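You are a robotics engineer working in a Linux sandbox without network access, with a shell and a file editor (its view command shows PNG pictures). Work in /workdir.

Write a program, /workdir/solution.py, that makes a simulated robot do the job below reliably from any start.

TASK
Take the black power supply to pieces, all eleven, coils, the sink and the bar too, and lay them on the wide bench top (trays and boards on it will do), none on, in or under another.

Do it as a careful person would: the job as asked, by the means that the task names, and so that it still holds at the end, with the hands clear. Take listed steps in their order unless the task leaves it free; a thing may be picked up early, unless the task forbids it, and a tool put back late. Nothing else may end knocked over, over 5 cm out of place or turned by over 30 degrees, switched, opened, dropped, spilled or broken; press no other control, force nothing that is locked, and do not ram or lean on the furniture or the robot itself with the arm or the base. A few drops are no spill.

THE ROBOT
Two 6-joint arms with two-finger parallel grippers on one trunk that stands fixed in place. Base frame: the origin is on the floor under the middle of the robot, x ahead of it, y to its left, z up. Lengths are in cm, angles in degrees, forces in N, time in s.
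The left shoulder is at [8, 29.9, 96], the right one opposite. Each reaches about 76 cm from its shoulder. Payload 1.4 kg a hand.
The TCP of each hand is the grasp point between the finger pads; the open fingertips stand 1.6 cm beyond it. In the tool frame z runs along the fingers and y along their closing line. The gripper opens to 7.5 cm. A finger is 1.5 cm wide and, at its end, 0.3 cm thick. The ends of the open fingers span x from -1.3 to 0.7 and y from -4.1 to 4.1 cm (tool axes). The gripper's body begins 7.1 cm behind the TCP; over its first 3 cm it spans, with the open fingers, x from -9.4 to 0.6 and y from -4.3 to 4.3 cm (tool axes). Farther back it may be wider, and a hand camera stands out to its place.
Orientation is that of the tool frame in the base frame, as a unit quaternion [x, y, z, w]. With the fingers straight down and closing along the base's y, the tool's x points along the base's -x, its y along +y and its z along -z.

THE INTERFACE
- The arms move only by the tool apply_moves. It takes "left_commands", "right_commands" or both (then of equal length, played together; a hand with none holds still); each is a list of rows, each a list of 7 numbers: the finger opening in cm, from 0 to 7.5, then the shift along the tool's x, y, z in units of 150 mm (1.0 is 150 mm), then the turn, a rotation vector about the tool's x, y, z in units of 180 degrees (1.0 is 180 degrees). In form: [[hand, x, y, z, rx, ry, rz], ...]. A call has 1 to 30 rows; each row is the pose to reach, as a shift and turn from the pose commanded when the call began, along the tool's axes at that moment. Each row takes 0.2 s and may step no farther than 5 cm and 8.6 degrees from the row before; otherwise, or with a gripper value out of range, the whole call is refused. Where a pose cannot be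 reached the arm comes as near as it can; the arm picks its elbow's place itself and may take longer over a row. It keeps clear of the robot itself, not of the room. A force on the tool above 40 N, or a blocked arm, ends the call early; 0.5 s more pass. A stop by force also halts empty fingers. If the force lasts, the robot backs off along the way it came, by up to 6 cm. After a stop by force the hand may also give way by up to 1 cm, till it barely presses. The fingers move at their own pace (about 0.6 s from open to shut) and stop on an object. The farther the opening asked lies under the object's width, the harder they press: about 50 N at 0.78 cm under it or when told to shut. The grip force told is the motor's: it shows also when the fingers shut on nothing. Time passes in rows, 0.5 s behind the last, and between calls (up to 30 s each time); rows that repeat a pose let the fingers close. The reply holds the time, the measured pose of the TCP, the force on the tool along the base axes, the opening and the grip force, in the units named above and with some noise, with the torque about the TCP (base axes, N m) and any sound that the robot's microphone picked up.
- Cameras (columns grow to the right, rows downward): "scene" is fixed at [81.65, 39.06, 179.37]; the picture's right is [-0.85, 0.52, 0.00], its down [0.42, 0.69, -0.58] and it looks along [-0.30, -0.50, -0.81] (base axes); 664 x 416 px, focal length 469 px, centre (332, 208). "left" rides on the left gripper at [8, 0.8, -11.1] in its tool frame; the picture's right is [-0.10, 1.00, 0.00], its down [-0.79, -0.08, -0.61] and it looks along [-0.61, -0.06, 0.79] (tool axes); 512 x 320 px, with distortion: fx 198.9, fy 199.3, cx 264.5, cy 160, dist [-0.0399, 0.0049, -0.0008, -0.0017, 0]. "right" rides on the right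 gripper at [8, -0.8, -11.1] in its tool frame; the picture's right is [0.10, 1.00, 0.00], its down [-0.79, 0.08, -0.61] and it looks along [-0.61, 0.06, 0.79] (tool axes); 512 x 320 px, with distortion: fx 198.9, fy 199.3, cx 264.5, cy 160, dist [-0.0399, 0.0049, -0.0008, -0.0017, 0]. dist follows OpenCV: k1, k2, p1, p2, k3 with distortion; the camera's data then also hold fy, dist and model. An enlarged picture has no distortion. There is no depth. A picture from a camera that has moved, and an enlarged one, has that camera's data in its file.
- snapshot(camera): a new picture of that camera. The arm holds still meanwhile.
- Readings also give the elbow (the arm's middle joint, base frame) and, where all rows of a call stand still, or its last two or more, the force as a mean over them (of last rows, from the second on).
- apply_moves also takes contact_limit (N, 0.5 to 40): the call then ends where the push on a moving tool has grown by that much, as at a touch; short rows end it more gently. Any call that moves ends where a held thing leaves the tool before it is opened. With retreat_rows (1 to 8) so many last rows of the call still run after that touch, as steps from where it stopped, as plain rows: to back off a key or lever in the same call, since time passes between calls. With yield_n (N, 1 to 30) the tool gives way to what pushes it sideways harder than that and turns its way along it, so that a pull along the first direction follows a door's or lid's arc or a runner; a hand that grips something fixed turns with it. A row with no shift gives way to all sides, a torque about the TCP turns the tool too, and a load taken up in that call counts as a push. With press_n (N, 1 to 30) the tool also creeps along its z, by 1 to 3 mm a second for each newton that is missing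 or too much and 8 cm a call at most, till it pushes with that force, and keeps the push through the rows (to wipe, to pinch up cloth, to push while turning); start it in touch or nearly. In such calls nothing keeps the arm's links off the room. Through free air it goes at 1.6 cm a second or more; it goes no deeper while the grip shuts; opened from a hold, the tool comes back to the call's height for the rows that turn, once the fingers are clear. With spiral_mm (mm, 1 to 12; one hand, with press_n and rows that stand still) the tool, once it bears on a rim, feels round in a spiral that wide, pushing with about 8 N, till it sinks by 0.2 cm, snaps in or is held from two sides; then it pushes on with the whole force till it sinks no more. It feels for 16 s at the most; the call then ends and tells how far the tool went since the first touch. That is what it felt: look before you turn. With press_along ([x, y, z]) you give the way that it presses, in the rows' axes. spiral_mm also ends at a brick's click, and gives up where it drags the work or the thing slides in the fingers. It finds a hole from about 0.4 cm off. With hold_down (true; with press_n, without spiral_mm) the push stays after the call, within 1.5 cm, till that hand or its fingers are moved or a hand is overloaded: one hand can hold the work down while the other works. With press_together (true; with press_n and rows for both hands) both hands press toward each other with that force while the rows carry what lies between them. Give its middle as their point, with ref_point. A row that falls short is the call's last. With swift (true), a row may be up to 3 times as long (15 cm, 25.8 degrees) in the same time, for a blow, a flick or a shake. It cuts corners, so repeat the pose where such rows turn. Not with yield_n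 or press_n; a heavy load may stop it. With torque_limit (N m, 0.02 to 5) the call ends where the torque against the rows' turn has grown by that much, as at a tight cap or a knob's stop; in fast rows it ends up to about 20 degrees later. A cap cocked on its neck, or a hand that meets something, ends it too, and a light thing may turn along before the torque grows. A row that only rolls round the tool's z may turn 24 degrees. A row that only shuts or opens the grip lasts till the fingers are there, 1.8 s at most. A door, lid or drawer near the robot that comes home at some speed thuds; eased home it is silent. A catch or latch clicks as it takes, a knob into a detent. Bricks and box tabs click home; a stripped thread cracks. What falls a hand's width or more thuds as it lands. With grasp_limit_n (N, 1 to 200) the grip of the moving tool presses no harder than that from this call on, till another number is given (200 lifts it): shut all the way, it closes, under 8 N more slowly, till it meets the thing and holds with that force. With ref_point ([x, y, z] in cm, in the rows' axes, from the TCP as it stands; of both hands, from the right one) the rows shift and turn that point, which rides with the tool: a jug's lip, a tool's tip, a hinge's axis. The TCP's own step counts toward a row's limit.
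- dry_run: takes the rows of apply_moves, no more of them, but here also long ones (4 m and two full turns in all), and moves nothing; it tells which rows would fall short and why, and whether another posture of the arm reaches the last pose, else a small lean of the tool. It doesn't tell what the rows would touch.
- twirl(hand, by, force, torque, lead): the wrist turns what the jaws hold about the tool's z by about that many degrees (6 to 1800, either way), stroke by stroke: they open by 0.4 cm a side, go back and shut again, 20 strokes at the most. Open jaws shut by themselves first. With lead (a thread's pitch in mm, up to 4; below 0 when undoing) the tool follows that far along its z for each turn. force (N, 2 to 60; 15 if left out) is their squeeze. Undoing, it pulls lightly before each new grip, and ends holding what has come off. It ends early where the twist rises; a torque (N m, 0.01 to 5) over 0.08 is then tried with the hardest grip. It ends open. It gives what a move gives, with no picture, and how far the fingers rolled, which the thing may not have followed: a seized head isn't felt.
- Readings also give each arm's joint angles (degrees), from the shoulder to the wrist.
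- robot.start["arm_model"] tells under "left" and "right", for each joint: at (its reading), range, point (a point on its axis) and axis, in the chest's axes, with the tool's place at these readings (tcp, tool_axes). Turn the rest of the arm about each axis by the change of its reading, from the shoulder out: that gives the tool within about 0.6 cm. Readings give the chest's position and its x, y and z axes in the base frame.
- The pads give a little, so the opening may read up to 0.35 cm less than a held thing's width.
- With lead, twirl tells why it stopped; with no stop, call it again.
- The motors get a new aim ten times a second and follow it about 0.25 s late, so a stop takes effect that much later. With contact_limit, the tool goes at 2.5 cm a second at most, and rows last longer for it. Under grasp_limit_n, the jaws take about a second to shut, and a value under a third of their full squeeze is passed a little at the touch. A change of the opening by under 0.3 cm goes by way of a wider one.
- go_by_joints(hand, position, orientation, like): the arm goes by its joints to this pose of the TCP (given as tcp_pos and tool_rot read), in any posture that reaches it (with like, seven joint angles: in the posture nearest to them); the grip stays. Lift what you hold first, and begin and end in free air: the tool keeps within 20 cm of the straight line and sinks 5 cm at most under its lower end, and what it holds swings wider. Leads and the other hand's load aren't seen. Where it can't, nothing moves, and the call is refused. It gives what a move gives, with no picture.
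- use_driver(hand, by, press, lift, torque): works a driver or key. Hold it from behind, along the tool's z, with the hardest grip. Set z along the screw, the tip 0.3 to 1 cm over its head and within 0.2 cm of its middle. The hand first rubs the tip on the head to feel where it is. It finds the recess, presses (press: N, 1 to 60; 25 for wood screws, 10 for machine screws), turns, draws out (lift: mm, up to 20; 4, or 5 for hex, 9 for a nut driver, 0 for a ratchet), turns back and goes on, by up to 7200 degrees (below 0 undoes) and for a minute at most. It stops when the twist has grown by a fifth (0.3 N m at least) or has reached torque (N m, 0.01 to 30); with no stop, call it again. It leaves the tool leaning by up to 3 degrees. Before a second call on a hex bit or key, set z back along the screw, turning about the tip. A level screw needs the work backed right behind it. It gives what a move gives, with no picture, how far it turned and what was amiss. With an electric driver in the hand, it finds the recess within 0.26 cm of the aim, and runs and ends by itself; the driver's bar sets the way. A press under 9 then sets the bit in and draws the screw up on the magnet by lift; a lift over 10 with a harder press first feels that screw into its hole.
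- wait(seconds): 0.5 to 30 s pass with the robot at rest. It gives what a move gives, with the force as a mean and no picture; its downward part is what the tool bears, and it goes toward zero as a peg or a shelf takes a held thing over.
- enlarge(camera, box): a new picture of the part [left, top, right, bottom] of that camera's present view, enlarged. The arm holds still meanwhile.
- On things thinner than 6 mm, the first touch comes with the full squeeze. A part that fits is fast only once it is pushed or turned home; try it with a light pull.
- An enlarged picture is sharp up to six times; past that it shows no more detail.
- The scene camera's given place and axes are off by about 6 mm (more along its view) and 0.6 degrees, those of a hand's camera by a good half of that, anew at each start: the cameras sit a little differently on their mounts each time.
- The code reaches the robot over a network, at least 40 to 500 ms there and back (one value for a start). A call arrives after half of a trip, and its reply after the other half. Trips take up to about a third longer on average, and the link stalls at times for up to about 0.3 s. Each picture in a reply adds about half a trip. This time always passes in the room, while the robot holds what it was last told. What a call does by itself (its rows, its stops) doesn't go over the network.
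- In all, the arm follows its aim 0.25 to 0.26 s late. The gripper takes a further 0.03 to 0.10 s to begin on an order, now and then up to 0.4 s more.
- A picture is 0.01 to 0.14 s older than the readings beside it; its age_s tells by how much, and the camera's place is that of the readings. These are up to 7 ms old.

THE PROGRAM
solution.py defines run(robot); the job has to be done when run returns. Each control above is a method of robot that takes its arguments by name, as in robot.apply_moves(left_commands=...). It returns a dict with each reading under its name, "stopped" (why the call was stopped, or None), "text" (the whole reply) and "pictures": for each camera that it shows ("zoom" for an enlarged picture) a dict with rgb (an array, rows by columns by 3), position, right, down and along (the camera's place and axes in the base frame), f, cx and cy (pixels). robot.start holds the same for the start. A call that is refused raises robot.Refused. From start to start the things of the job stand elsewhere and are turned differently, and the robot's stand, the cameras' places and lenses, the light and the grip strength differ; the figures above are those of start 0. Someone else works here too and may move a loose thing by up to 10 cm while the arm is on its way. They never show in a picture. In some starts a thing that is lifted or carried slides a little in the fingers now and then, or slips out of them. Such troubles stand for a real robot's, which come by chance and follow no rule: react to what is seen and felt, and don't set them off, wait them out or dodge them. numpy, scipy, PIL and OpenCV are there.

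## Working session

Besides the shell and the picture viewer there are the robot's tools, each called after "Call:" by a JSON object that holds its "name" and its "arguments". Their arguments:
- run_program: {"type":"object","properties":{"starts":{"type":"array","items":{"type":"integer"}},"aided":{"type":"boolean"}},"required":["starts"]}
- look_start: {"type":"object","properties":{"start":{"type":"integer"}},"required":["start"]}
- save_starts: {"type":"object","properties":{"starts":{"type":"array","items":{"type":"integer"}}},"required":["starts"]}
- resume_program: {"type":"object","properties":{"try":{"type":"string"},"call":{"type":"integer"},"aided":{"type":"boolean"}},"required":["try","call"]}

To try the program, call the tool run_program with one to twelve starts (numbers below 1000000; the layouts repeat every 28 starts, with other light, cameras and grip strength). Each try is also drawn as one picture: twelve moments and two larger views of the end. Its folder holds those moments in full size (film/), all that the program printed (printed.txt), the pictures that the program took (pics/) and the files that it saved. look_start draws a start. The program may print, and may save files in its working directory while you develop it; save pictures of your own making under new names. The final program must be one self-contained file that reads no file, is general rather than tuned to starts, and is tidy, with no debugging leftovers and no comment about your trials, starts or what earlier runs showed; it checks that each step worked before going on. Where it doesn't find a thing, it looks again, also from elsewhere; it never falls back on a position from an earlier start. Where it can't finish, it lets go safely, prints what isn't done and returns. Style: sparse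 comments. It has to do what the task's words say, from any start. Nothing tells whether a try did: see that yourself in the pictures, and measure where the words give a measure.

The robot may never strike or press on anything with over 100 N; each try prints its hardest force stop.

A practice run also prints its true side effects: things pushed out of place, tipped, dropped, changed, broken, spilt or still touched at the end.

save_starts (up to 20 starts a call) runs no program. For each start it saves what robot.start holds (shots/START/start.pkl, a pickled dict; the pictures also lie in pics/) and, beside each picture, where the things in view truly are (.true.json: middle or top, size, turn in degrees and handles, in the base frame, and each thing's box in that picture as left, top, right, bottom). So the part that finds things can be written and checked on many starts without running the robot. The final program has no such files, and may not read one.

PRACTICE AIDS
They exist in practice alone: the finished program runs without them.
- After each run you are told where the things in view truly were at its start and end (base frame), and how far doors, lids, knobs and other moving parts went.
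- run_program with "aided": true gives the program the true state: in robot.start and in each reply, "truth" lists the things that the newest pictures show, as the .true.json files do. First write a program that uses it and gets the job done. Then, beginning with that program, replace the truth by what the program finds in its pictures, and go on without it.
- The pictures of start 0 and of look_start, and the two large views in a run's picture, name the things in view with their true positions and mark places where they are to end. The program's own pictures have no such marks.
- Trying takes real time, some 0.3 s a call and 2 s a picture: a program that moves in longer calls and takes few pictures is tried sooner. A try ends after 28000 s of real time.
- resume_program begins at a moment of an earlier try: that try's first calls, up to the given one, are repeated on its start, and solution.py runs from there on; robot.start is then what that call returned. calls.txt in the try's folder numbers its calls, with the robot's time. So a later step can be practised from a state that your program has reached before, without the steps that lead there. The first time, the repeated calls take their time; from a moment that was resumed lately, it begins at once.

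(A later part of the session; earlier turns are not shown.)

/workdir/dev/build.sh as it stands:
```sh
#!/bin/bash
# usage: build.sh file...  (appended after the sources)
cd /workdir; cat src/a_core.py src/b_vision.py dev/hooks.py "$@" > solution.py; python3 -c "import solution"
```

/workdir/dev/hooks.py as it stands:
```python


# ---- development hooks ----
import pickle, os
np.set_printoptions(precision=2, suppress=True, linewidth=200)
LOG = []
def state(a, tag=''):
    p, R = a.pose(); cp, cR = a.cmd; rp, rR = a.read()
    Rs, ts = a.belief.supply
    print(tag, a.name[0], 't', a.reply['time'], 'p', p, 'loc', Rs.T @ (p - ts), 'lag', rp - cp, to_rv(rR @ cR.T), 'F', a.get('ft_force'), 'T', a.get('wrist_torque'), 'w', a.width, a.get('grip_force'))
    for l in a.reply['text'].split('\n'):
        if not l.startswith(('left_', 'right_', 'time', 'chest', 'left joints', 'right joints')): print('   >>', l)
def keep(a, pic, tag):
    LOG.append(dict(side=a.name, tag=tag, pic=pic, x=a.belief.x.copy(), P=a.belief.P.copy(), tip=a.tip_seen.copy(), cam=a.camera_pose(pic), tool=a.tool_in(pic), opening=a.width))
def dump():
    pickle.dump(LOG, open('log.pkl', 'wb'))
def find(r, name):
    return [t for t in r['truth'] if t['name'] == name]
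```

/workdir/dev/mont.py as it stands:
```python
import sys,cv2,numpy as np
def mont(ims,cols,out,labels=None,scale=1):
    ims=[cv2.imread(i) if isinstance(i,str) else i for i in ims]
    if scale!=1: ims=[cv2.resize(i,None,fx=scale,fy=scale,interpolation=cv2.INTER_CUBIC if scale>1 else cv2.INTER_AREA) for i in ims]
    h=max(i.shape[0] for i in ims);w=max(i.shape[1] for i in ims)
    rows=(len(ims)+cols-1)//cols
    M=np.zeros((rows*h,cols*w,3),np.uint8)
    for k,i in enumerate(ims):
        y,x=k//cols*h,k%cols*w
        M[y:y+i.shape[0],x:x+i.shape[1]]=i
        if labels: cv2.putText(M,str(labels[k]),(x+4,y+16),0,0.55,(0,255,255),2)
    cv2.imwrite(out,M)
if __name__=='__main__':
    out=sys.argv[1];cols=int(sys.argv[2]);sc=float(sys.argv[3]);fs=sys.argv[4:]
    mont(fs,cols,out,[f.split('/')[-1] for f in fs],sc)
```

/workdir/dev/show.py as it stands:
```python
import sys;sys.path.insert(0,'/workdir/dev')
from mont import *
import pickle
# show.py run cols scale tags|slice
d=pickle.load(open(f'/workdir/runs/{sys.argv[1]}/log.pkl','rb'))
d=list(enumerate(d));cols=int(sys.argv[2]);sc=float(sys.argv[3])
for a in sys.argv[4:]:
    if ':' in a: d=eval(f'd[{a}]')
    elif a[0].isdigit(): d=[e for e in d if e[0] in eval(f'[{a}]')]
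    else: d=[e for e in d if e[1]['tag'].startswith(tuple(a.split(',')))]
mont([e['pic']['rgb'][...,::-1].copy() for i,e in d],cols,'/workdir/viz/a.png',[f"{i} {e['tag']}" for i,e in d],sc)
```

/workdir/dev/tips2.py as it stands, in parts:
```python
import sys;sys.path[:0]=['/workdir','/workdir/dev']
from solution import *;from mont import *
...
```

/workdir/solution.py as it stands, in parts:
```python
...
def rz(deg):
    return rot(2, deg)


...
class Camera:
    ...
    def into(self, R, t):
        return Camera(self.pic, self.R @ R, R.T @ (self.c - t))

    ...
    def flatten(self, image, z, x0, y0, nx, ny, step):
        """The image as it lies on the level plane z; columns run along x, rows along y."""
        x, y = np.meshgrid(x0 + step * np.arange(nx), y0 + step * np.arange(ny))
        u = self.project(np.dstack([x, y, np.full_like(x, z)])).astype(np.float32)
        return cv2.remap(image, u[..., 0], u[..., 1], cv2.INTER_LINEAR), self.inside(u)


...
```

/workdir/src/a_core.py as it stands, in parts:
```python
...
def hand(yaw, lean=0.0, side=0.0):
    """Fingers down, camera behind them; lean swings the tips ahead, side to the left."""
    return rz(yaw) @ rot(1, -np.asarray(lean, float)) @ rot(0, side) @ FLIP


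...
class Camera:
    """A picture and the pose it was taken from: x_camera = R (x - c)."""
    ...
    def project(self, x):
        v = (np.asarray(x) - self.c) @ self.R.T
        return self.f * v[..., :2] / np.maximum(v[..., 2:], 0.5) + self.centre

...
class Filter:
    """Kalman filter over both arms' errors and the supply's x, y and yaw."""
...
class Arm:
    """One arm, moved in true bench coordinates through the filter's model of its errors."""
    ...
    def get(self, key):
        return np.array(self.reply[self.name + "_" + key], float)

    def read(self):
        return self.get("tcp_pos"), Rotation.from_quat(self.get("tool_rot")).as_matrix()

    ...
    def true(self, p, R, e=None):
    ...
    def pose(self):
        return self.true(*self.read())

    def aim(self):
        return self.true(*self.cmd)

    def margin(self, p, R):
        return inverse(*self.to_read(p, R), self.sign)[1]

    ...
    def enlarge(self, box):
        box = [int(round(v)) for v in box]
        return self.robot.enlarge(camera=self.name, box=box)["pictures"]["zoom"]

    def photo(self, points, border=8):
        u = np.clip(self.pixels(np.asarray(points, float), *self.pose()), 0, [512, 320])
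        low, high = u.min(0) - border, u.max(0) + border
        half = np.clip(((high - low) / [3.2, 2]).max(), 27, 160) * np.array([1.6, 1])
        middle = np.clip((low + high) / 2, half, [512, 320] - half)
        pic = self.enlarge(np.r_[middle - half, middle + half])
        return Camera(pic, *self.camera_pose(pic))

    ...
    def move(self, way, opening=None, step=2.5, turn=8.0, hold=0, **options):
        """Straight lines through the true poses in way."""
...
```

View /workdir/viz/a.png

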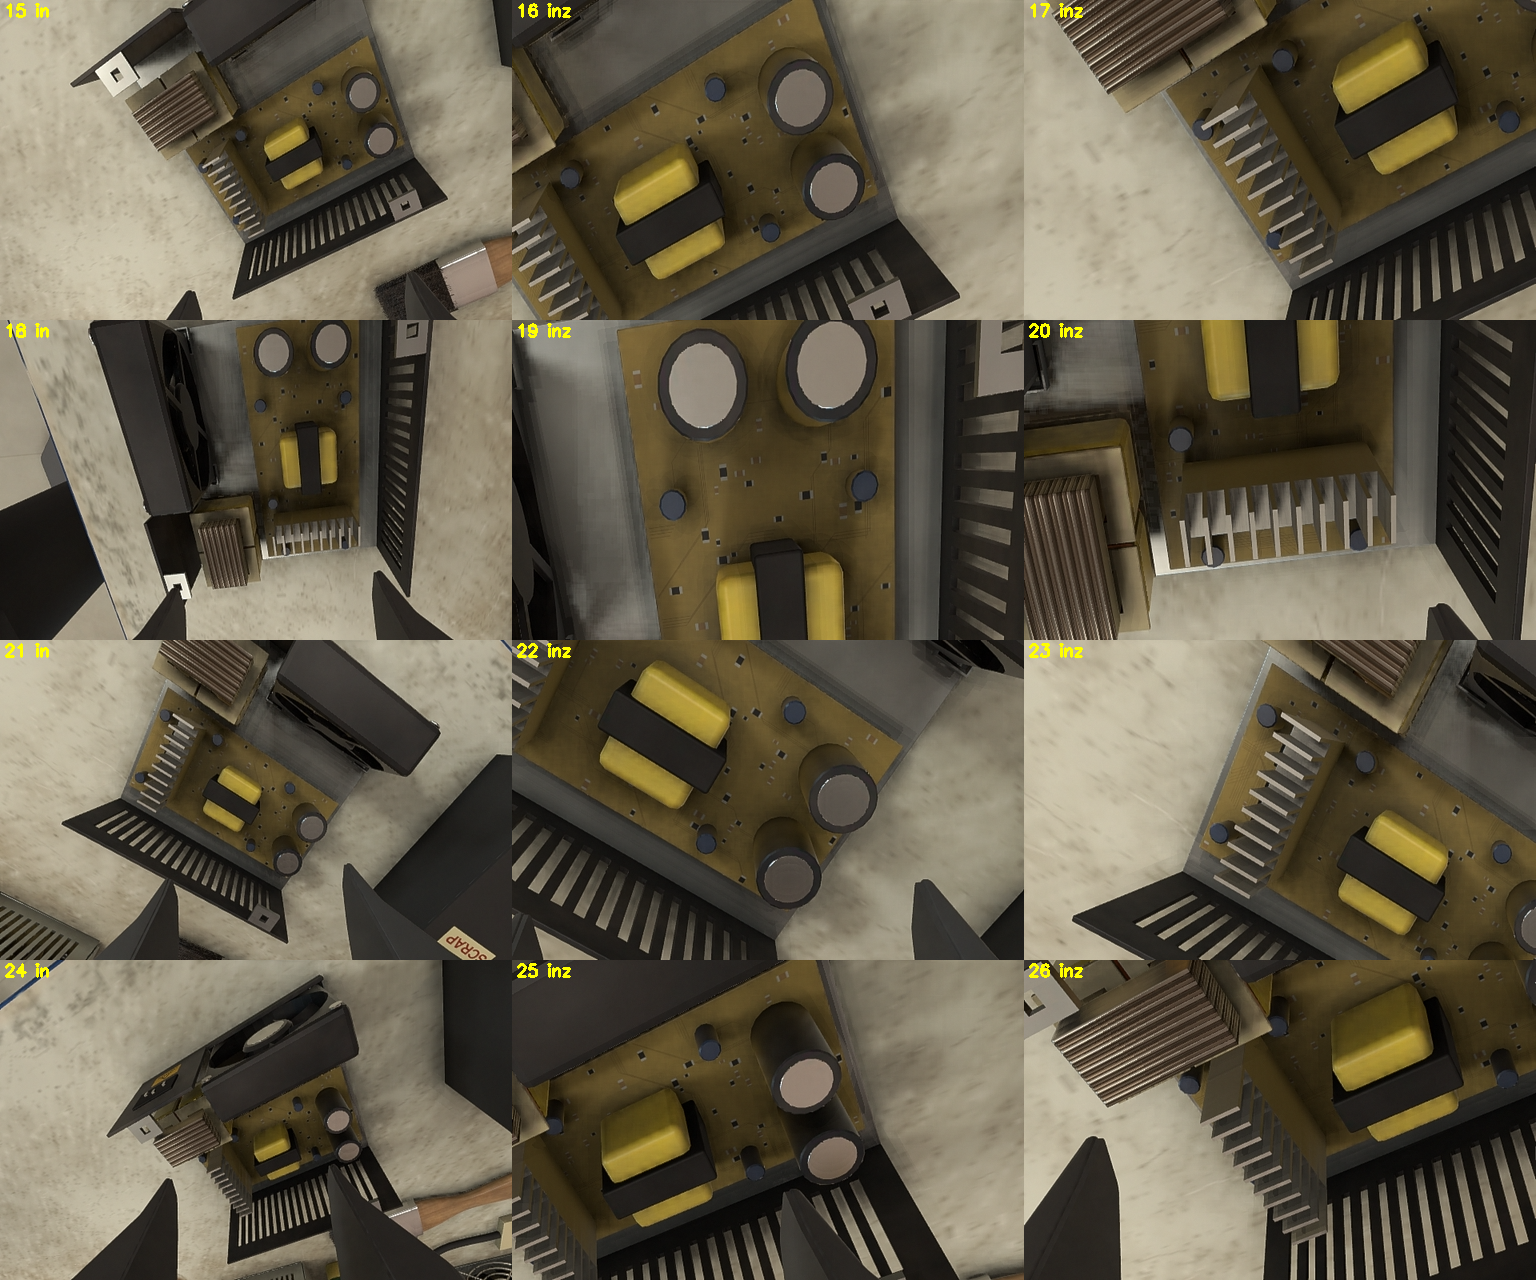

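```bash
cd /workdir && tail -1 runs/008_start26/printed.txt | python3 -c "
import sys,ast
for t in ast.literal_eval(sys.stdin.read()): print(t)"; python3 - <<'E'
import json,glob
for f in sorted(glob.glob('/workdir/shots/0/pics/*.true.json'))[:3]:
    d=json.load(open(f))
    print(f,type(d))
    for t in (d if isinstance(d,list) else d.get('things',d)): print({k:v for k,v in t.items() if k!='box'})
    break
E
```

```text
{'name': 'wide bench top', 'top': [45.0, -7.0, 76.0], 'size': [124.0, 38.0], 'yaw': -90.0}
{'name': 'black supply chassis', 'centre': [37.7, 15.7, 80.1], 'size': [14.5, 14.0, 8.3], 'yaw': -87.0, 'tilt': 0, 'foot_top_z': [76.0, 84.3]}
{'name': 'supply circuit board', 'centre': [39.6, 15.8, 78.7], 'size': [13.6, 6.8, 3.8], 'yaw': -87.0, 'tilt': 0, 'foot_top_z': [76.8, 80.6]}
{'name': 'comb heat sink', 'centre': [39.8, 11.6, 79.4], 'size': [1.2, 5.2, 4.8], 'yaw': -87.0, 'tilt': 0, 'foot_top_z': [77.0, 81.8]}
{'name': 'dusty supply fan', 'centre': [32.0, 18.5, 80.2], 'size': [8.0, 2.5, 8.0], 'yaw': -87.0, 'tilt': 0, 'foot_top_z': [76.2, 84.2]}
{'name': 'leaved steel core', 'centre': [34.2, 11.3, 78.8], 'size': [3.9, 2.2, 5.1], 'yaw': -87.0, 'tilt': 0, 'foot_top_z': [76.2, 81.3]}
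{'name': 'taped choke coil', 'centre': [34.2, 12.5, 79.3], 'size': [2.4, 3.6, 3.7], 'yaw': -87.0, 'tilt': 0, 'foot_top_z': [77.4, 81.1]}
{'name': 'taped choke coil', 'centre': [34.3, 10.0, 79.3], 'size': [2.4, 3.6, 3.7], 'yaw': -87.0, 'tilt': 0, 'foot_top_z': [77.4, 81.1]}
{'name': 'leaved steel bar', 'centre': [34.2, 11.3, 81.9], 'size': [3.9, 2.2, 1.2], 'yaw': -87.0, 'tilt': 0, 'foot_top_z': [81.3, 82.5]}
{'name': 'black supply hood', 'centre': [34.1, 37.3, 81.1], 'size': [15.0, 14.0, 10.3], 'yaw': -90.0, 'tilt': 0, 'foot_top_z': [76.0, 86.3]}
{'name': 'brass hood screw', 'centre': [37.5, 50.9, 77.1], 'size': [1.3, 1.3, 2.2], 'yaw': -165.0, 'tilt': 0, 'foot_top_z': [76.0, 78.2]}
{'name': 'brass hood screw', 'centre': [32.3, 50.8, 77.1], 'size': [1.3, 1.3, 2.2], 'yaw': -90.0, 'tilt': 0, 'foot_top_z': [76.0, 78.2]}
{'name': 'thumb screw', 'centre': [59.2, 10.0, 84.9], 'size': [1.2, 1.2, 1.8], 'yaw': -90.0, 'tilt': 0, 'foot_top_z': [84.0, 85.8]}
{'name': 'dust brush', 'centre': [55.0, 28.0, 76.8], 'size': [22.0, 5.1, 1.7], 'yaw': -86.0, 'tilt': 0, 'foot_top_z': [76.0, 77.7], 'handles': [[54.6, 34.4, 76.8]]}
{'name': 'sponge', 'centre': [64.5, 18.0, 77.6], 'corners': [[69.0, 15.1, 77.7], [69.0, 21.1, 76.3], [60.0, 21.0, 76.3], [60.1, 15.0, 76.3]], 'top_z': 79.2}
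{'name': 'supply hood', 'centre': [65.0, 5.0, 80.4], 'size': [15.1, 14.0, 8.1], 'yaw': -90.0, 'tilt': 0, 'foot_top_z': [76.4, 84.5]}
/workdir/shots/0/pics/000_left.true.json <class 'dict'>
{'name': 'wide bench top', 'top': [55.0, -7.0, 76.0], 'size': [124.0, 38.0], 'yaw': -90.0}
{'name': 'black supply chassis', 'centre': [49.2, 18.3, 80.1], 'size': [14.5, 14.0, 8.3], 'yaw': -46.0, 'tilt': 0, 'foot_top_z': [76.0, 84.3]}
{'name': 'supply circuit board', 'centre': [50.6, 19.7, 78.7], 'size': [13.6, 6.8, 3.8], 'yaw': -46.0, 'tilt': 0, 'foot_top_z': [76.8, 80.6]}
{'name': 'dusty supply fan', 'centre': [43.1, 16.6, 80.2], 'size': [8.0, 2.5, 8.0], 'yaw': -46.0, 'tilt': 0, 'foot_top_z': [76.2, 84.2]}
{'name': 'black supply hood', 'centre': [49.2, 18.3, 81.4], 'size': [15.0, 14.0, 10.3], 'yaw': -46.0, 'tilt': 0, 'foot_top_z': [76.3, 86.6]}
{'name': 'brass hood screw', 'centre': [50.1, 26.2, 84.9], 'size': [1.3, 1.3, 2.2], 'yaw': -46.0, 'tilt': 0, 'foot_top_z': [83.8, 86.0]}
{'name': 'brass hood screw', 'centre': [48.2, 10.4, 84.9], 'size': [1.3, 1.3, 2.2], 'yaw': -46.0, 'tilt': 0, 'foot_top_z': [83.8, 86.0]}
{'name': 'dust brush', 'centre': [65.0, 28.0, 76.8], 'size': [22.0, 5.1, 1.7], 'yaw': -86.0, 'tilt': 0, 'foot_top_z': [76.0, 77.7], 'handles': [[64.6, 34.4, 76.8]]}
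{'name': 'thumb screw', 'centre': [69.2, 10.0, 84.9], 'size': [1.2, 1.2, 1.8], 'yaw': -90.0, 'tilt': 0, 'foot_top_z': [84.0, 85.8]}
```

View /workdir/runs/008_start26/film.png

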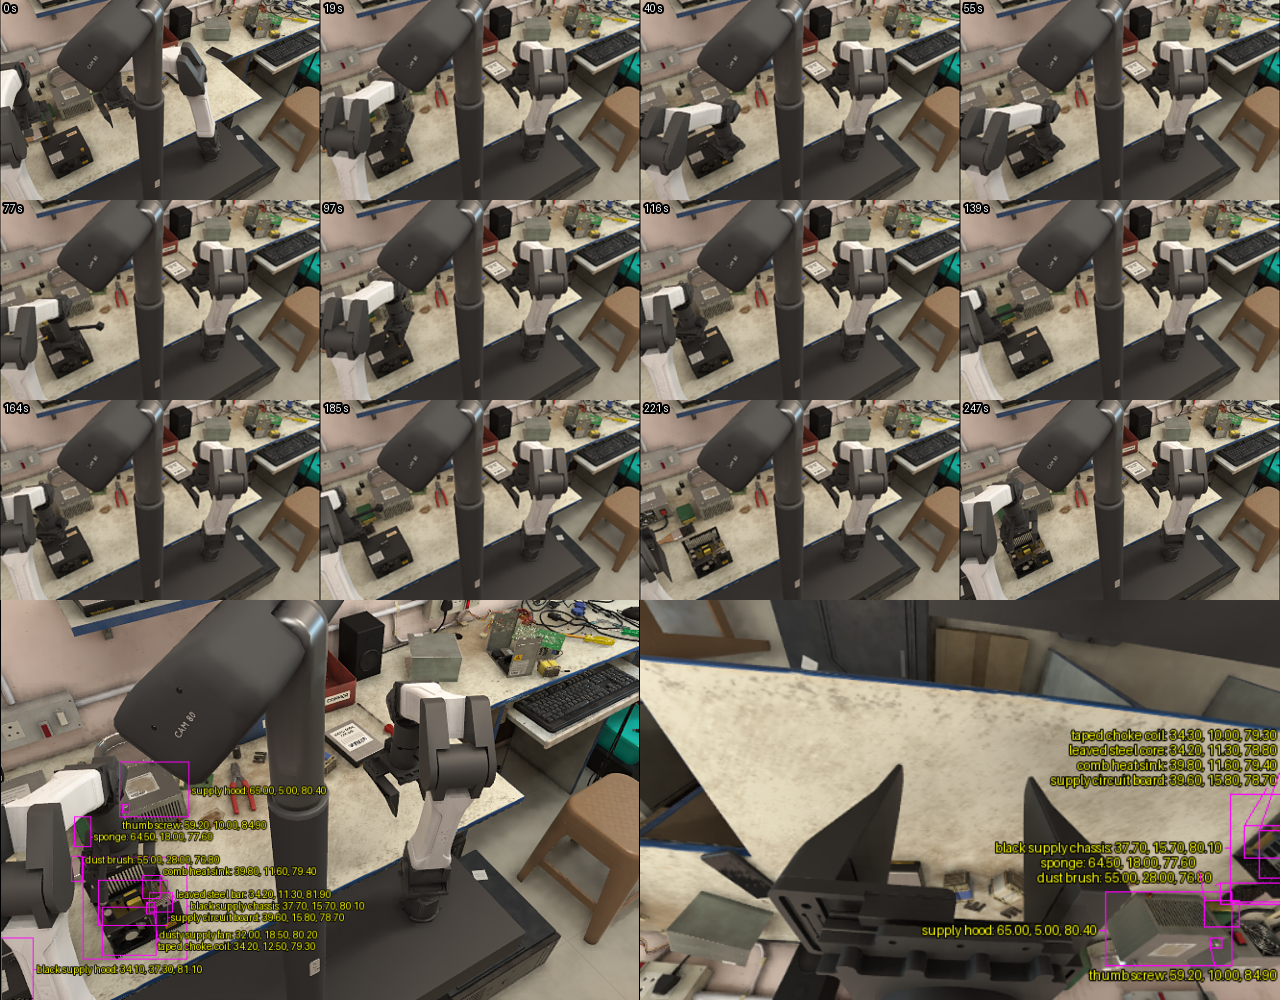

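```bash
cd /workdir && cat >> dev/hooks.py <<'E'
def restore(robot, run_name, idx=-1):
    d=pickle.load(open('/workdir/runs/%s/log.pkl'%run_name,'rb'))
    B=Filter();B.x=d[idx]['x'].copy();B.P=d[idx]['P'].copy()
    L=Arm(robot,'left',B);Rr=Arm(robot,'right',B)
    for e in d:
        {'left':L,'right':Rr}[e['side']].tip_seen=e['tip']
    return B,L,Rr
def filler():
    print(('.'*99+'\n')*1)
E
cat > dev/x3.py <<'E'
def run(robot):
    robot.start=robot.wait(seconds=0.5)
    B,L,Rr=restore(robot,'008_start26')
    try:
        Rs,ts=B.supply;yaw=B.x[44]
        L.move([([36,8,97],hand(-60,0))],opening=7.5,step=4)
        for y in (0,90,-90+45):
            Rr.move([([36,-18,92],hand(y,0))],opening=4,step=4)
            state(Rr,'r')
            L.move([([33,3,90],hand(-90,20))],opening=7.5,step=4)
            p,R=Rr.pose()
            keep(L,L.photo([p+R@v for v in([0,0,3],[-10,5,-12],[3,-5,-12],[-10,-5,-12],[3,5,-12])],10).pic,'grip');LOG[-1]['other']=(p,R)
        Rr.move([([30,-40,92],hand(0,0))],step=4)
        # side views of the choke and sink from the open +x side, with the right hand
        for d,R in (([11,-2,9],hand(yaw+180,20)),([12,3,7],hand(yaw+190,30)),([12,-7,7],hand(yaw+160,30))):
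            p=Rs@d+ts
            L.move([([34,35,98],hand(0,0))],step=4)
            print(Rr.margin(p,R))
            if Rr.margin(p,R)<2: continue
            Rr.move([(p+[0,-4,5],R),(p,R)],opening=7.5,step=4)
            keep(Rr,Rr.photo(np.array([(x,y,z) for x in(2,7.3) for y in(-7,7) for z in(0,8.3)])@Rs.T+ts,4).pic,'side')
            keep(Rr,Rr.photo(np.array([(x,y,z) for x in(2,7.3) for y in(-6,-1) for z in(0,6.5)])@Rs.T+ts,4).pic,'side')
            keep(Rr,Rr.photo(np.array([(x,y,z) for x in(3,7.3) for y in(-1,6) for z in(0,6)])@Rs.T+ts,4).pic,'side')
    finally: dump()
E
bash dev/build.sh dev/x3.py
```

```text
(no output)
```

Call:
{"name": "resume_program", "arguments": {"try": "008_start26", "call": 131, "aided": true}}

```text
start 26: the program ran to its end; ended at 282 s after 27 calls; force stops 0; side effects: none; picture: runs/009_start26/film.png
truly, at the start (base frame, cm): wide bench top top [45.0, -7.0, 76.0], turned -90.0 degrees; black supply chassis middle [37.7, 15.7, 80.1], turned -88.0 degrees; dusty supply fan middle [32.1, 18.5, 80.2], turned -88.0 degrees; black supply hood middle [37.7, 15.7, 81.4], turned -88.0 degrees; brass hood screw middle [43.7, 21.0, 84.9], turned -88.0 degrees; brass hood screw middle [31.7, 10.5, 84.9], turned -88.0 degrees; dust brush middle [55.0, 28.0, 76.8], turned -86.0 degrees; thumb screw middle [59.2, 10.0, 84.9], turned -90.0 degrees; sponge middle [64.5, 18.0, 77.6]; sleeved loom middle [63.9, 29.6, 76.8]; scrap scale tare button middle [55.4, 46.0, 77.9], slid to -0.0 (shut 0.0, open 0.2); supply rocker switch middle [67.4, 26.6, 80.6], turned to -11.0 degrees (shut -11.0, open 11.0); mended supply connector middle [62.5, 36.0, 76.5], turned 0.0 degrees; supply hood middle [65.0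, 5.0, 80.4], turned -90.0 degrees; start bridge middle [62.5, 38.0, 76.5], turned 0.0 degrees; dead supply board middle [64.5, 5.0, 79.2], turned -90.0 degrees
truly, at the end (base frame, cm): wide bench top top [45.0, -7.0, 76.0], turned -90.0 degrees; black supply chassis middle [37.6, 15.7, 80.1], turned -87.0 degrees; supply circuit board middle [39.6, 15.8, 78.7], turned -87.0 degrees; comb heat sink middle [39.8, 11.6, 79.4], turned -87.0 degrees; dusty supply fan middle [32.0, 18.5, 80.2], turned -87.0 degrees; leaved steel core middle [34.2, 11.3, 78.8], turned -87.0 degrees; taped choke coil middle [34.2, 12.5, 79.3], turned -87.0 degrees; taped choke coil middle [34.3, 10.0, 79.3], turned -87.0 degrees; leaved steel bar middle [34.2, 11.3, 81.9], turned -87.0 degrees; black supply hood middle [34.3, 37.5, 81.1], turned -90.0 degrees; brass hood screw middle [37.5, 50.9, 77.1], turned -165.0 degrees; brass hood screw middle [32.3, 50.8, 77.1], turned -90.0 degrees; dust brush middle [55.0, 28.0, 76.8], turned -86.0 degrees; thumb screw middle [59.2, 10.0, 84.9], turned -90.0 degrees; scrap scale tare button middle [55.4, 46.0, 77.9], slid to -0.0 (shut 0.0, open 0.2); start bridge middle [62.5, 38.0, 76.5], turned 0.0 degrees
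truly, parts that move: scrap scale tare button slides from 0 (shut) to 2 (open) mm: -0 at the start, -0 to -0 on the way, -0 at the end; supply rocker switch turns from -11 (shut) to 11 (open) degrees: -11 at the start, -11 to -11 on the way, -11 at the end; supply fan wheel turns from 0 (shut) to 360 (open) degrees: 0 at the start, 0 to 0 on the way, 0 at the end
r r t 246.5 p [ 35.9  -17.97  91.99] loc [33.77 -1.71 15.99] lag [-0.1   0.03 -0.01] [ 0.46 -0.    0.23] F [-0.1 -0.5  0.1] T [ 0.    0.   -0.01] w 3.98 0.0
r r t 252.4 p [ 36.12 -17.96  91.9 ] loc [33.77 -1.49 15.9 ] lag [ 0.12  0.04 -0.1 ] [ 0.16  0.32 -0.32] F [ 1.8  0.7 -0.4] T [-0.03 -0.01 -0.03] w 3.98 0.0
r r t 258.5 p [ 35.99 -17.75  91.84] loc [33.56 -1.61 15.84] lag [-0.01  0.25 -0.16] [-0.08  0.41  0.44] F [2.1 0.3 0. ] T [0.03 0.05 0.02] w 3.98 0.1
44.39119683864044
45.18487854650829
60.402891281092735
```

```bash
cd /workdir && python3 dev/show.py 009_start26 3 1.2
```

```text
(no output)
```

View /workdir/viz/a.png

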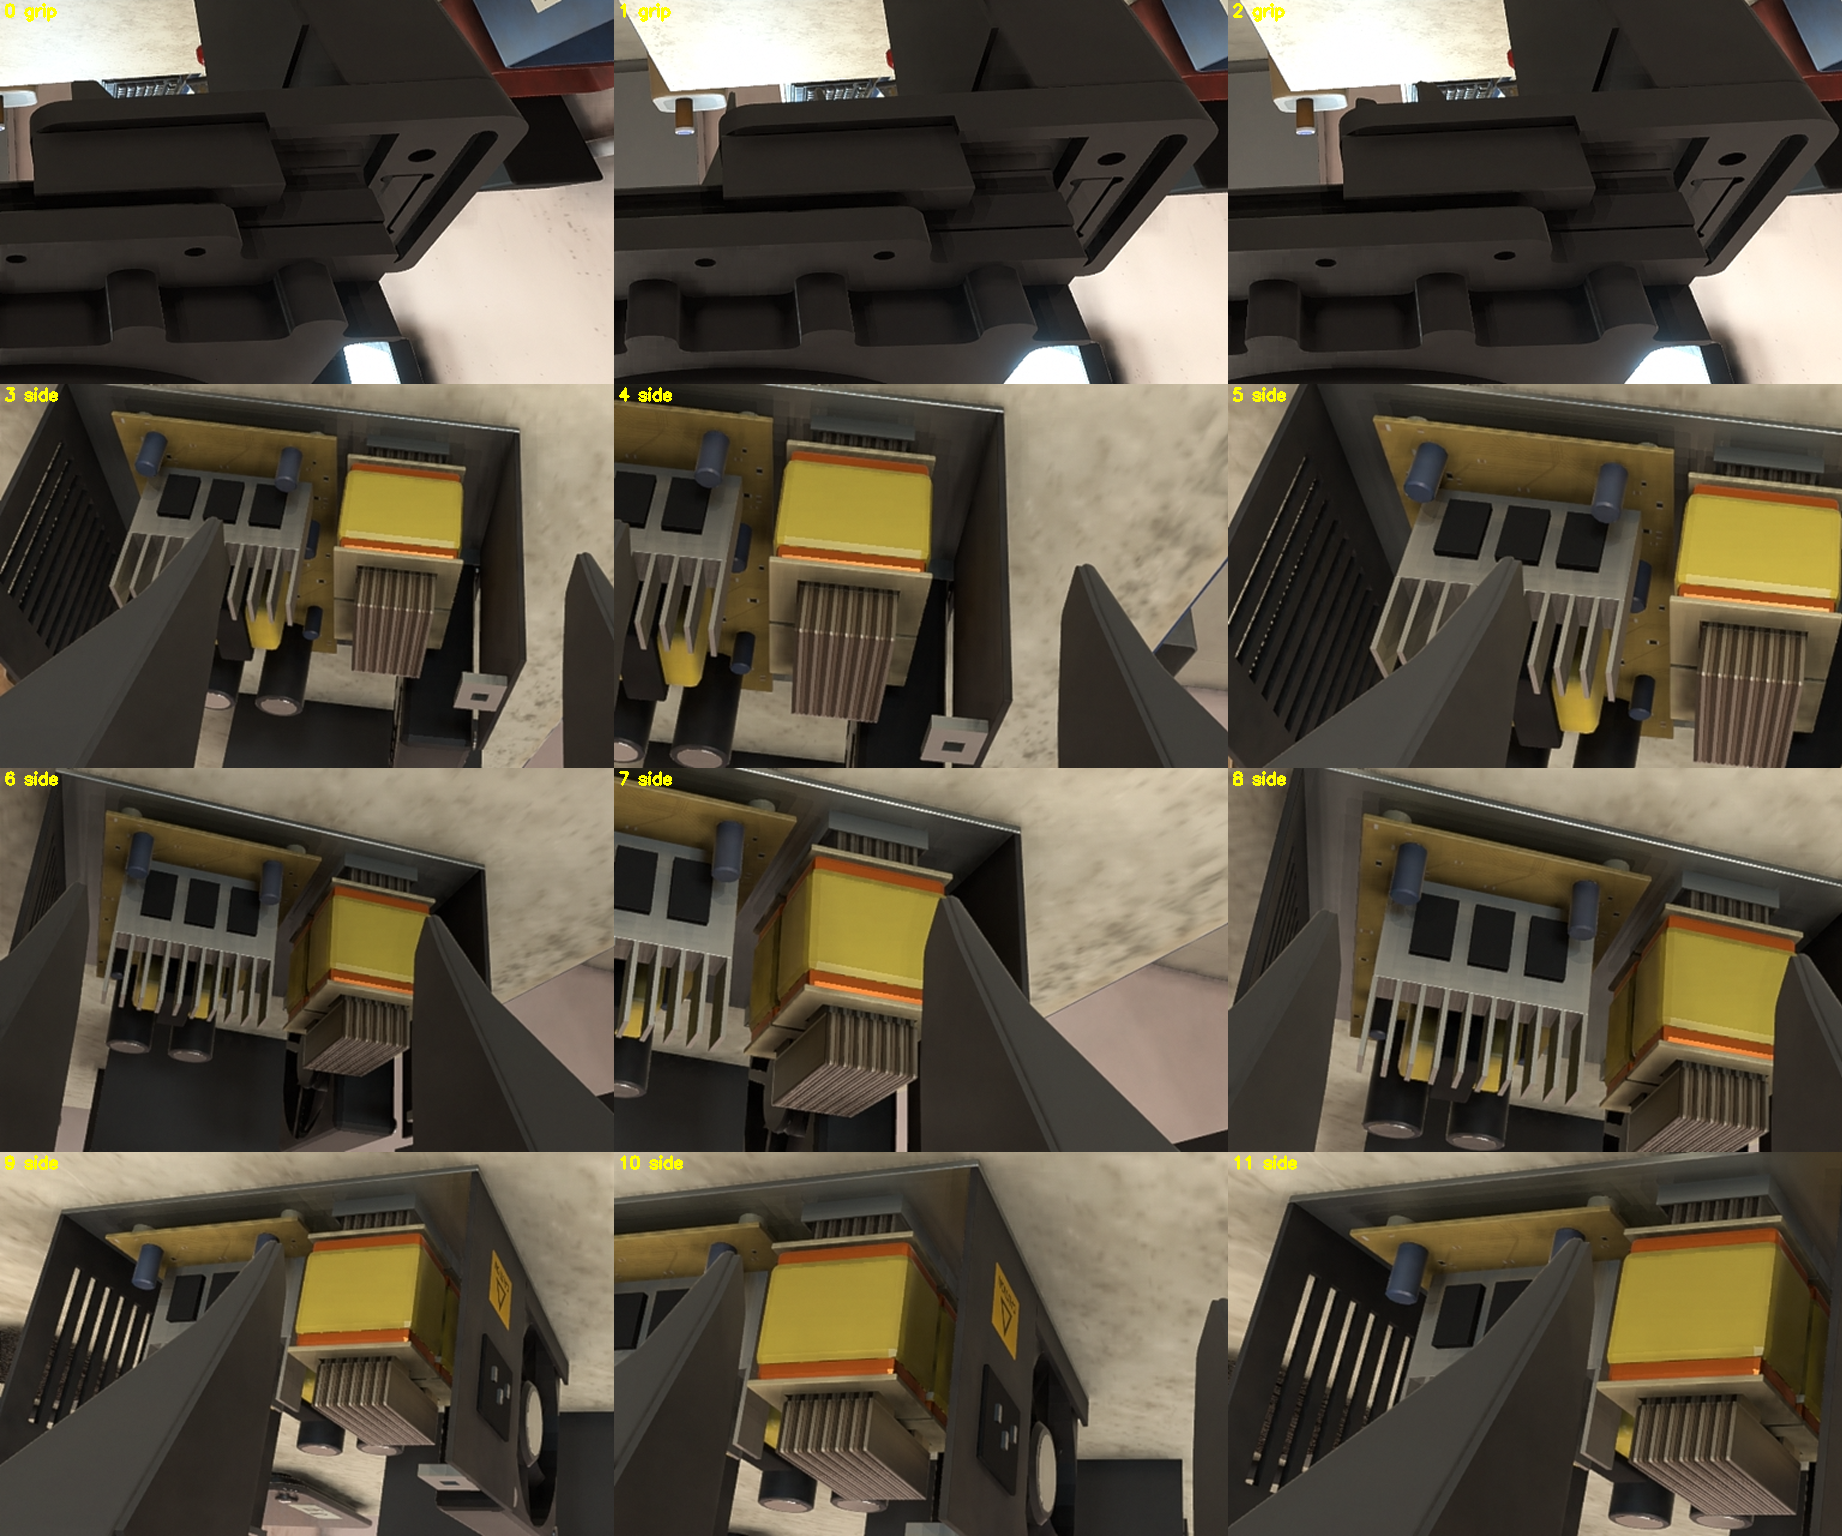

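```bash
cd /workdir && cat > dev/x3.py <<'E'
def scene_zoom(robot,p,half,tag):
    cam=Camera(robot.snapshot(camera='scene')['pictures']['scene'])
    u=cam.project(p);h=np.array([1.6,1])*half
    u=np.clip(u,h,[664,416]-h)
    pic=robot.enlarge(camera='scene',box=[int(v) for v in np.r_[u-h,u+h]])['pictures']['zoom']
    LOG.append(dict(side='scene',tag=tag,pic=pic))
def run(robot):
    robot.start=robot.wait(seconds=0.5)
    B,L,Rr=restore(robot,'008_start26')
    try:
        Rs,ts=B.supply;yaw=B.x[44]
        L.move([([34,35,98],hand(0,0))],step=4)
        for y in (0,45,90,-45):
            Rr.move([([38,-38,84],hand(y,0))],opening=4,step=4)
            p,R=Rr.pose()
            scene_zoom(robot,p+R@[-3,0,-5],50,'g%d'%y);LOG[-1]['other']=(p,R)
        Rr.move([([30,-40,92],hand(0,0))],step=4)
        for d,R in (([-3,-11,10],hand(yaw+90,5)),([-10,-9,10],hand(yaw+50,10)),([-11,-4,11],hand(yaw,5)),([-3,-4.5,14],hand(yaw,-20)),([-3,-2,13],hand(yaw-20,-20,0))):
            p=Rs@d+ts
            print(L.margin(p,R))
            if L.margin(p,R)<2: continue
            L.move([(L.aim()[0]*[1,1,0]+[0,0,92],L.aim()[1]),(p*[1,1,0]+[0,0,92],R),(p,R)],opening=7.5,step=4)
            keep(L,L.photo(np.array([(x,y,z) for x in(-7.3,2) for y in(-7,-4) for z in(0,8.3)])@Rs.T+ts,4).pic,'fan')
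    finally: dump()
E
bash dev/build.sh dev/x3.py
```

```text
(no output)
```

Call:
{"name": "resume_program", "arguments": {"try": "008_start26", "call": 131, "aided": true}}

```text
start 26: the program ran to its end; ended at 279 s after 25 calls; force stops 0; side effects: none; picture: runs/010_start26/film.png
truly, at the start (base frame, cm): wide bench top top [45.0, -7.0, 76.0], turned -90.0 degrees; black supply chassis middle [37.7, 15.7, 80.1], turned -88.0 degrees; dusty supply fan middle [32.1, 18.5, 80.2], turned -88.0 degrees; black supply hood middle [37.7, 15.7, 81.4], turned -88.0 degrees; brass hood screw middle [43.7, 21.0, 84.9], turned -88.0 degrees; brass hood screw middle [31.7, 10.5, 84.9], turned -88.0 degrees; dust brush middle [55.0, 28.0, 76.8], turned -86.0 degrees; thumb screw middle [59.2, 10.0, 84.9], turned -90.0 degrees; sponge middle [64.5, 18.0, 77.6]; sleeved loom middle [63.9, 29.6, 76.8]; scrap scale tare button middle [55.4, 46.0, 77.9], slid to -0.0 (shut 0.0, open 0.2); supply rocker switch middle [67.4, 26.6, 80.6], turned to -11.0 degrees (shut -11.0, open 11.0); mended supply connector middle [62.5, 36.0, 76.5], turned 0.0 degrees; supply hood middle [65.0, 5.0, 80.4], turned -90.0 degrees; start bridge middle [62.5, 38.0, 76.5], turned 0.0 degrees; dead supply board middle [64.5, 5.0, 79.2], turned -90.0 degrees
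truly, at the end (base frame, cm): wide bench top top [45.0, -7.0, 76.0], turned -90.0 degrees; black supply chassis middle [37.6, 15.7, 80.1], turned -87.0 degrees; supply circuit board middle [39.6, 15.8, 78.7], turned -87.0 degrees; comb heat sink middle [39.8, 11.6, 79.4], turned -87.0 degrees; dusty supply fan middle [32.0, 18.5, 80.2], turned -87.0 degrees; leaved steel core middle [34.2, 11.3, 78.8], turned -87.0 degrees; taped choke coil middle [34.2, 12.5, 79.3], turned -87.0 degrees; taped choke coil middle [34.3, 10.0, 79.3], turned -87.0 degrees; leaved steel bar middle [34.2, 11.3, 81.9], turned -87.0 degrees; black supply hood middle [34.3, 37.5, 81.1], turned -90.0 degrees; dust brush middle [55.0, 28.0, 76.8], turned -86.0 degrees; thumb screw middle [59.2, 10.0, 84.9], turned -90.0 degrees; choke core middle [56.5, -39.2, 77.8], turned -70.0 degrees; copper coil middle [56.5, -37.9, 77.8], turned -70.0 degrees; copper coil middle [55.2, -31.0, 77.8], turned -125.0 degrees; copper coil middle [57.3, -40.2, 77.8], turned -70.0 degrees
truly, parts that move: scrap scale tare button slides from 0 (shut) to 2 (open) mm: -0 at the start, -0 to -0 on the way, -0 at the end; supply rocker switch turns from -11 (shut) to 11 (open) degrees: -11 at the start, -11 to -11 on the way, -11 at the end
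43.72727578856913
37.97971534199249
41.53470921984682
22.480686144032916
31.552608379117757
```

```bash
cd /workdir && python3 dev/show.py 010_start26 3 1.0
```

```text
(no output)
```

View /workdir/viz/a.png

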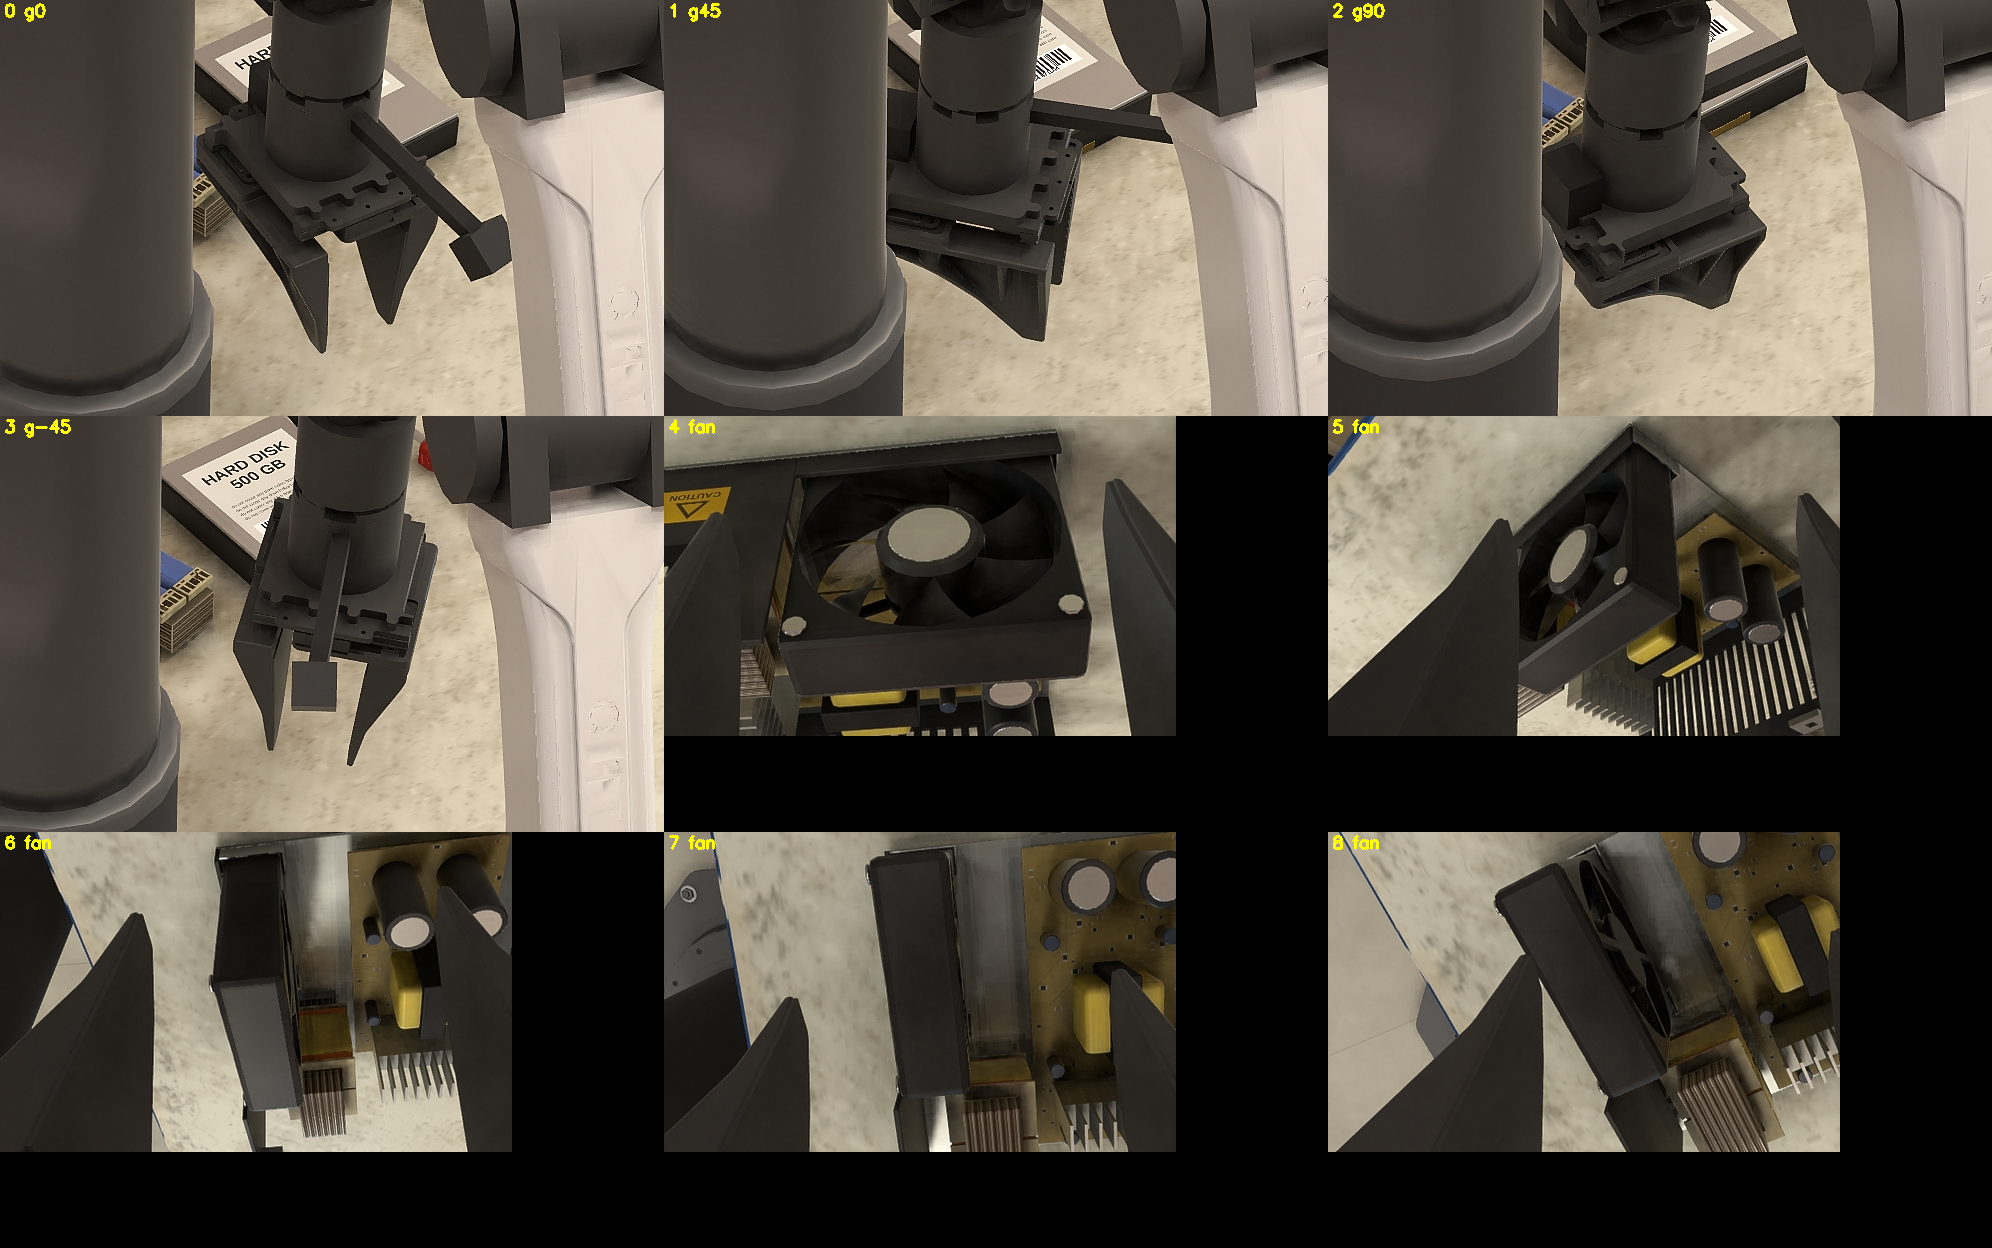

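```bash
cd /workdir && cat > dev/m1.py <<'E'
import sys;sys.path.insert(0,'/workdir');sys.path.insert(0,'/workdir/dev')
from solution import *
from mont import mont
d=pickle.load(open('runs/010_start26/log.pkl','rb'))
ims=[]
def grid(im,x0,y0,step,every=1):
    h,w=im.shape[:2]
    for v in range(int(np.ceil(x0)),int(x0+w*step)+1):
        u=int((v-x0)/step);cv2.line(im,(u,0),(u,h),(0,255,0) if v%5 else (0,0,255),1) if v%every==0 else 0
        cv2.putText(im,str(v),(u+2,h-4),0,.35,(255,255,0))
    for v in range(int(np.ceil(y0)),int(y0+h*step)+1):
        u=int((v-y0)/step);cv2.line(im,(0,u),(w,u),(0,255,0) if v%5 else (0,0,255),1) if v%every==0 else 0
        cv2.putText(im,str(v),(2,u-2),0,.35,(255,255,0))
    return im
for i,axes,off in ((1,[[1,0,0],[0,0,1],[0,-1,0]],2.3),(3,[[0,1,0],[0,0,1],[1,0,0]],0.6)):
    e=d[i];p,R=e['other'];cam=Camera(e['pic']).into(R@np.array(axes,float).T,p)
    print(cam.c)
    im,_=cam.flatten(np.clip((e['pic']['rgb'][...,::-1]/255.)**.6*255,0,255).astype(np.uint8),off*np.sign(cam.c[2]),-12 if i==1 else -8,-11,640,640,.025)
    g=grid(im.copy(),-12 if i==1 else -8,-11,.025)
    ims.append(cv2.addWeighted(im,.7,g,.3,0))
mont(ims,2,'viz/a.png')
E
python3 dev/m1.py
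```

```text
[ 14.   -89.85 -88.77]
[-12.41 -89.85  88.97]
```

View /workdir/viz/a.png

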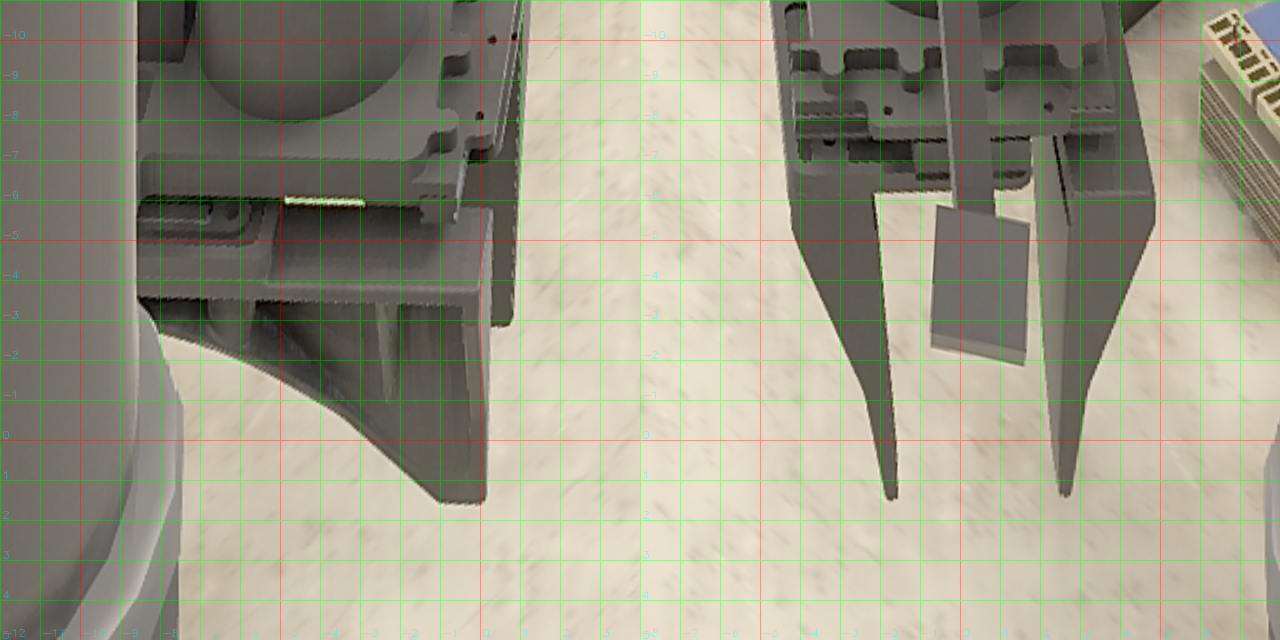

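```bash
cd /workdir && cat > dev/util.py <<'E'
import cv2,numpy as np
def grid(im,x0,y0,step,al=.3):
    o=im.copy();im=im.copy()
    h,w=im.shape[:2]
    for v in range(int(np.ceil(x0)),int(x0+w*step)+1):
        u=int(round((v-x0)/step));cv2.line(im,(u,0),(u,h),(0,255,0) if v%5 else (0,0,255),1)
    for v in range(int(np.ceil(y0)),int(y0+h*step)+1):
        u=int(round((v-y0)/step));cv2.line(im,(0,u),(w,u),(0,255,0) if v%5 else (0,0,255),1)
    im=cv2.addWeighted(o,1-al,im,al,0)
    for v in range(int(np.ceil(x0)),int(x0+w*step)+1): cv2.putText(im,str(v),(int((v-x0)/step)+2,h-4),0,.4,(255,255,0))
    for v in range(int(np.ceil(y0)),int(y0+h*step)+1): cv2.putText(im,str(v),(2,int((v-y0)/step)-2),0,.4,(255,255,0))
    return im
def gam(rgb,g=.7): return np.clip((rgb[...,::-1]/255.)**g*255,0,255).astype(np.uint8)
E
cat > dev/m1.py <<'E'
import sys;sys.path.insert(0,'/workdir');sys.path.insert(0,'/workdir/dev')
from solution import *
from mont import mont
from util import *
d=pickle.load(open('runs/008_start26/log.pkl','rb'))
ims=[];lab=[]
for i,z in ((15,1.0),(18,1.0),(21,1.0),(15,4.5),(18,4.5),(21,4.5),(15,8.25),(18,8.25),(24,8.25)):
    e=d[i];x=e['x'];cam=Camera(e['pic'],*e['cam']).into(rz(x[44]),np.r_[x[42:44],76])
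    im,_=cam.flatten(gam(e['pic']['rgb']),z,-8,-8,534,534,.03)
    ims.append(grid(im,-8,-8,.03));lab.append(f'{i} z{z} {cam.c.round(0)}')
mont(ims,3,'viz/a.png',lab)
E
python3 dev/m1.py
```

```text
(no output)
```

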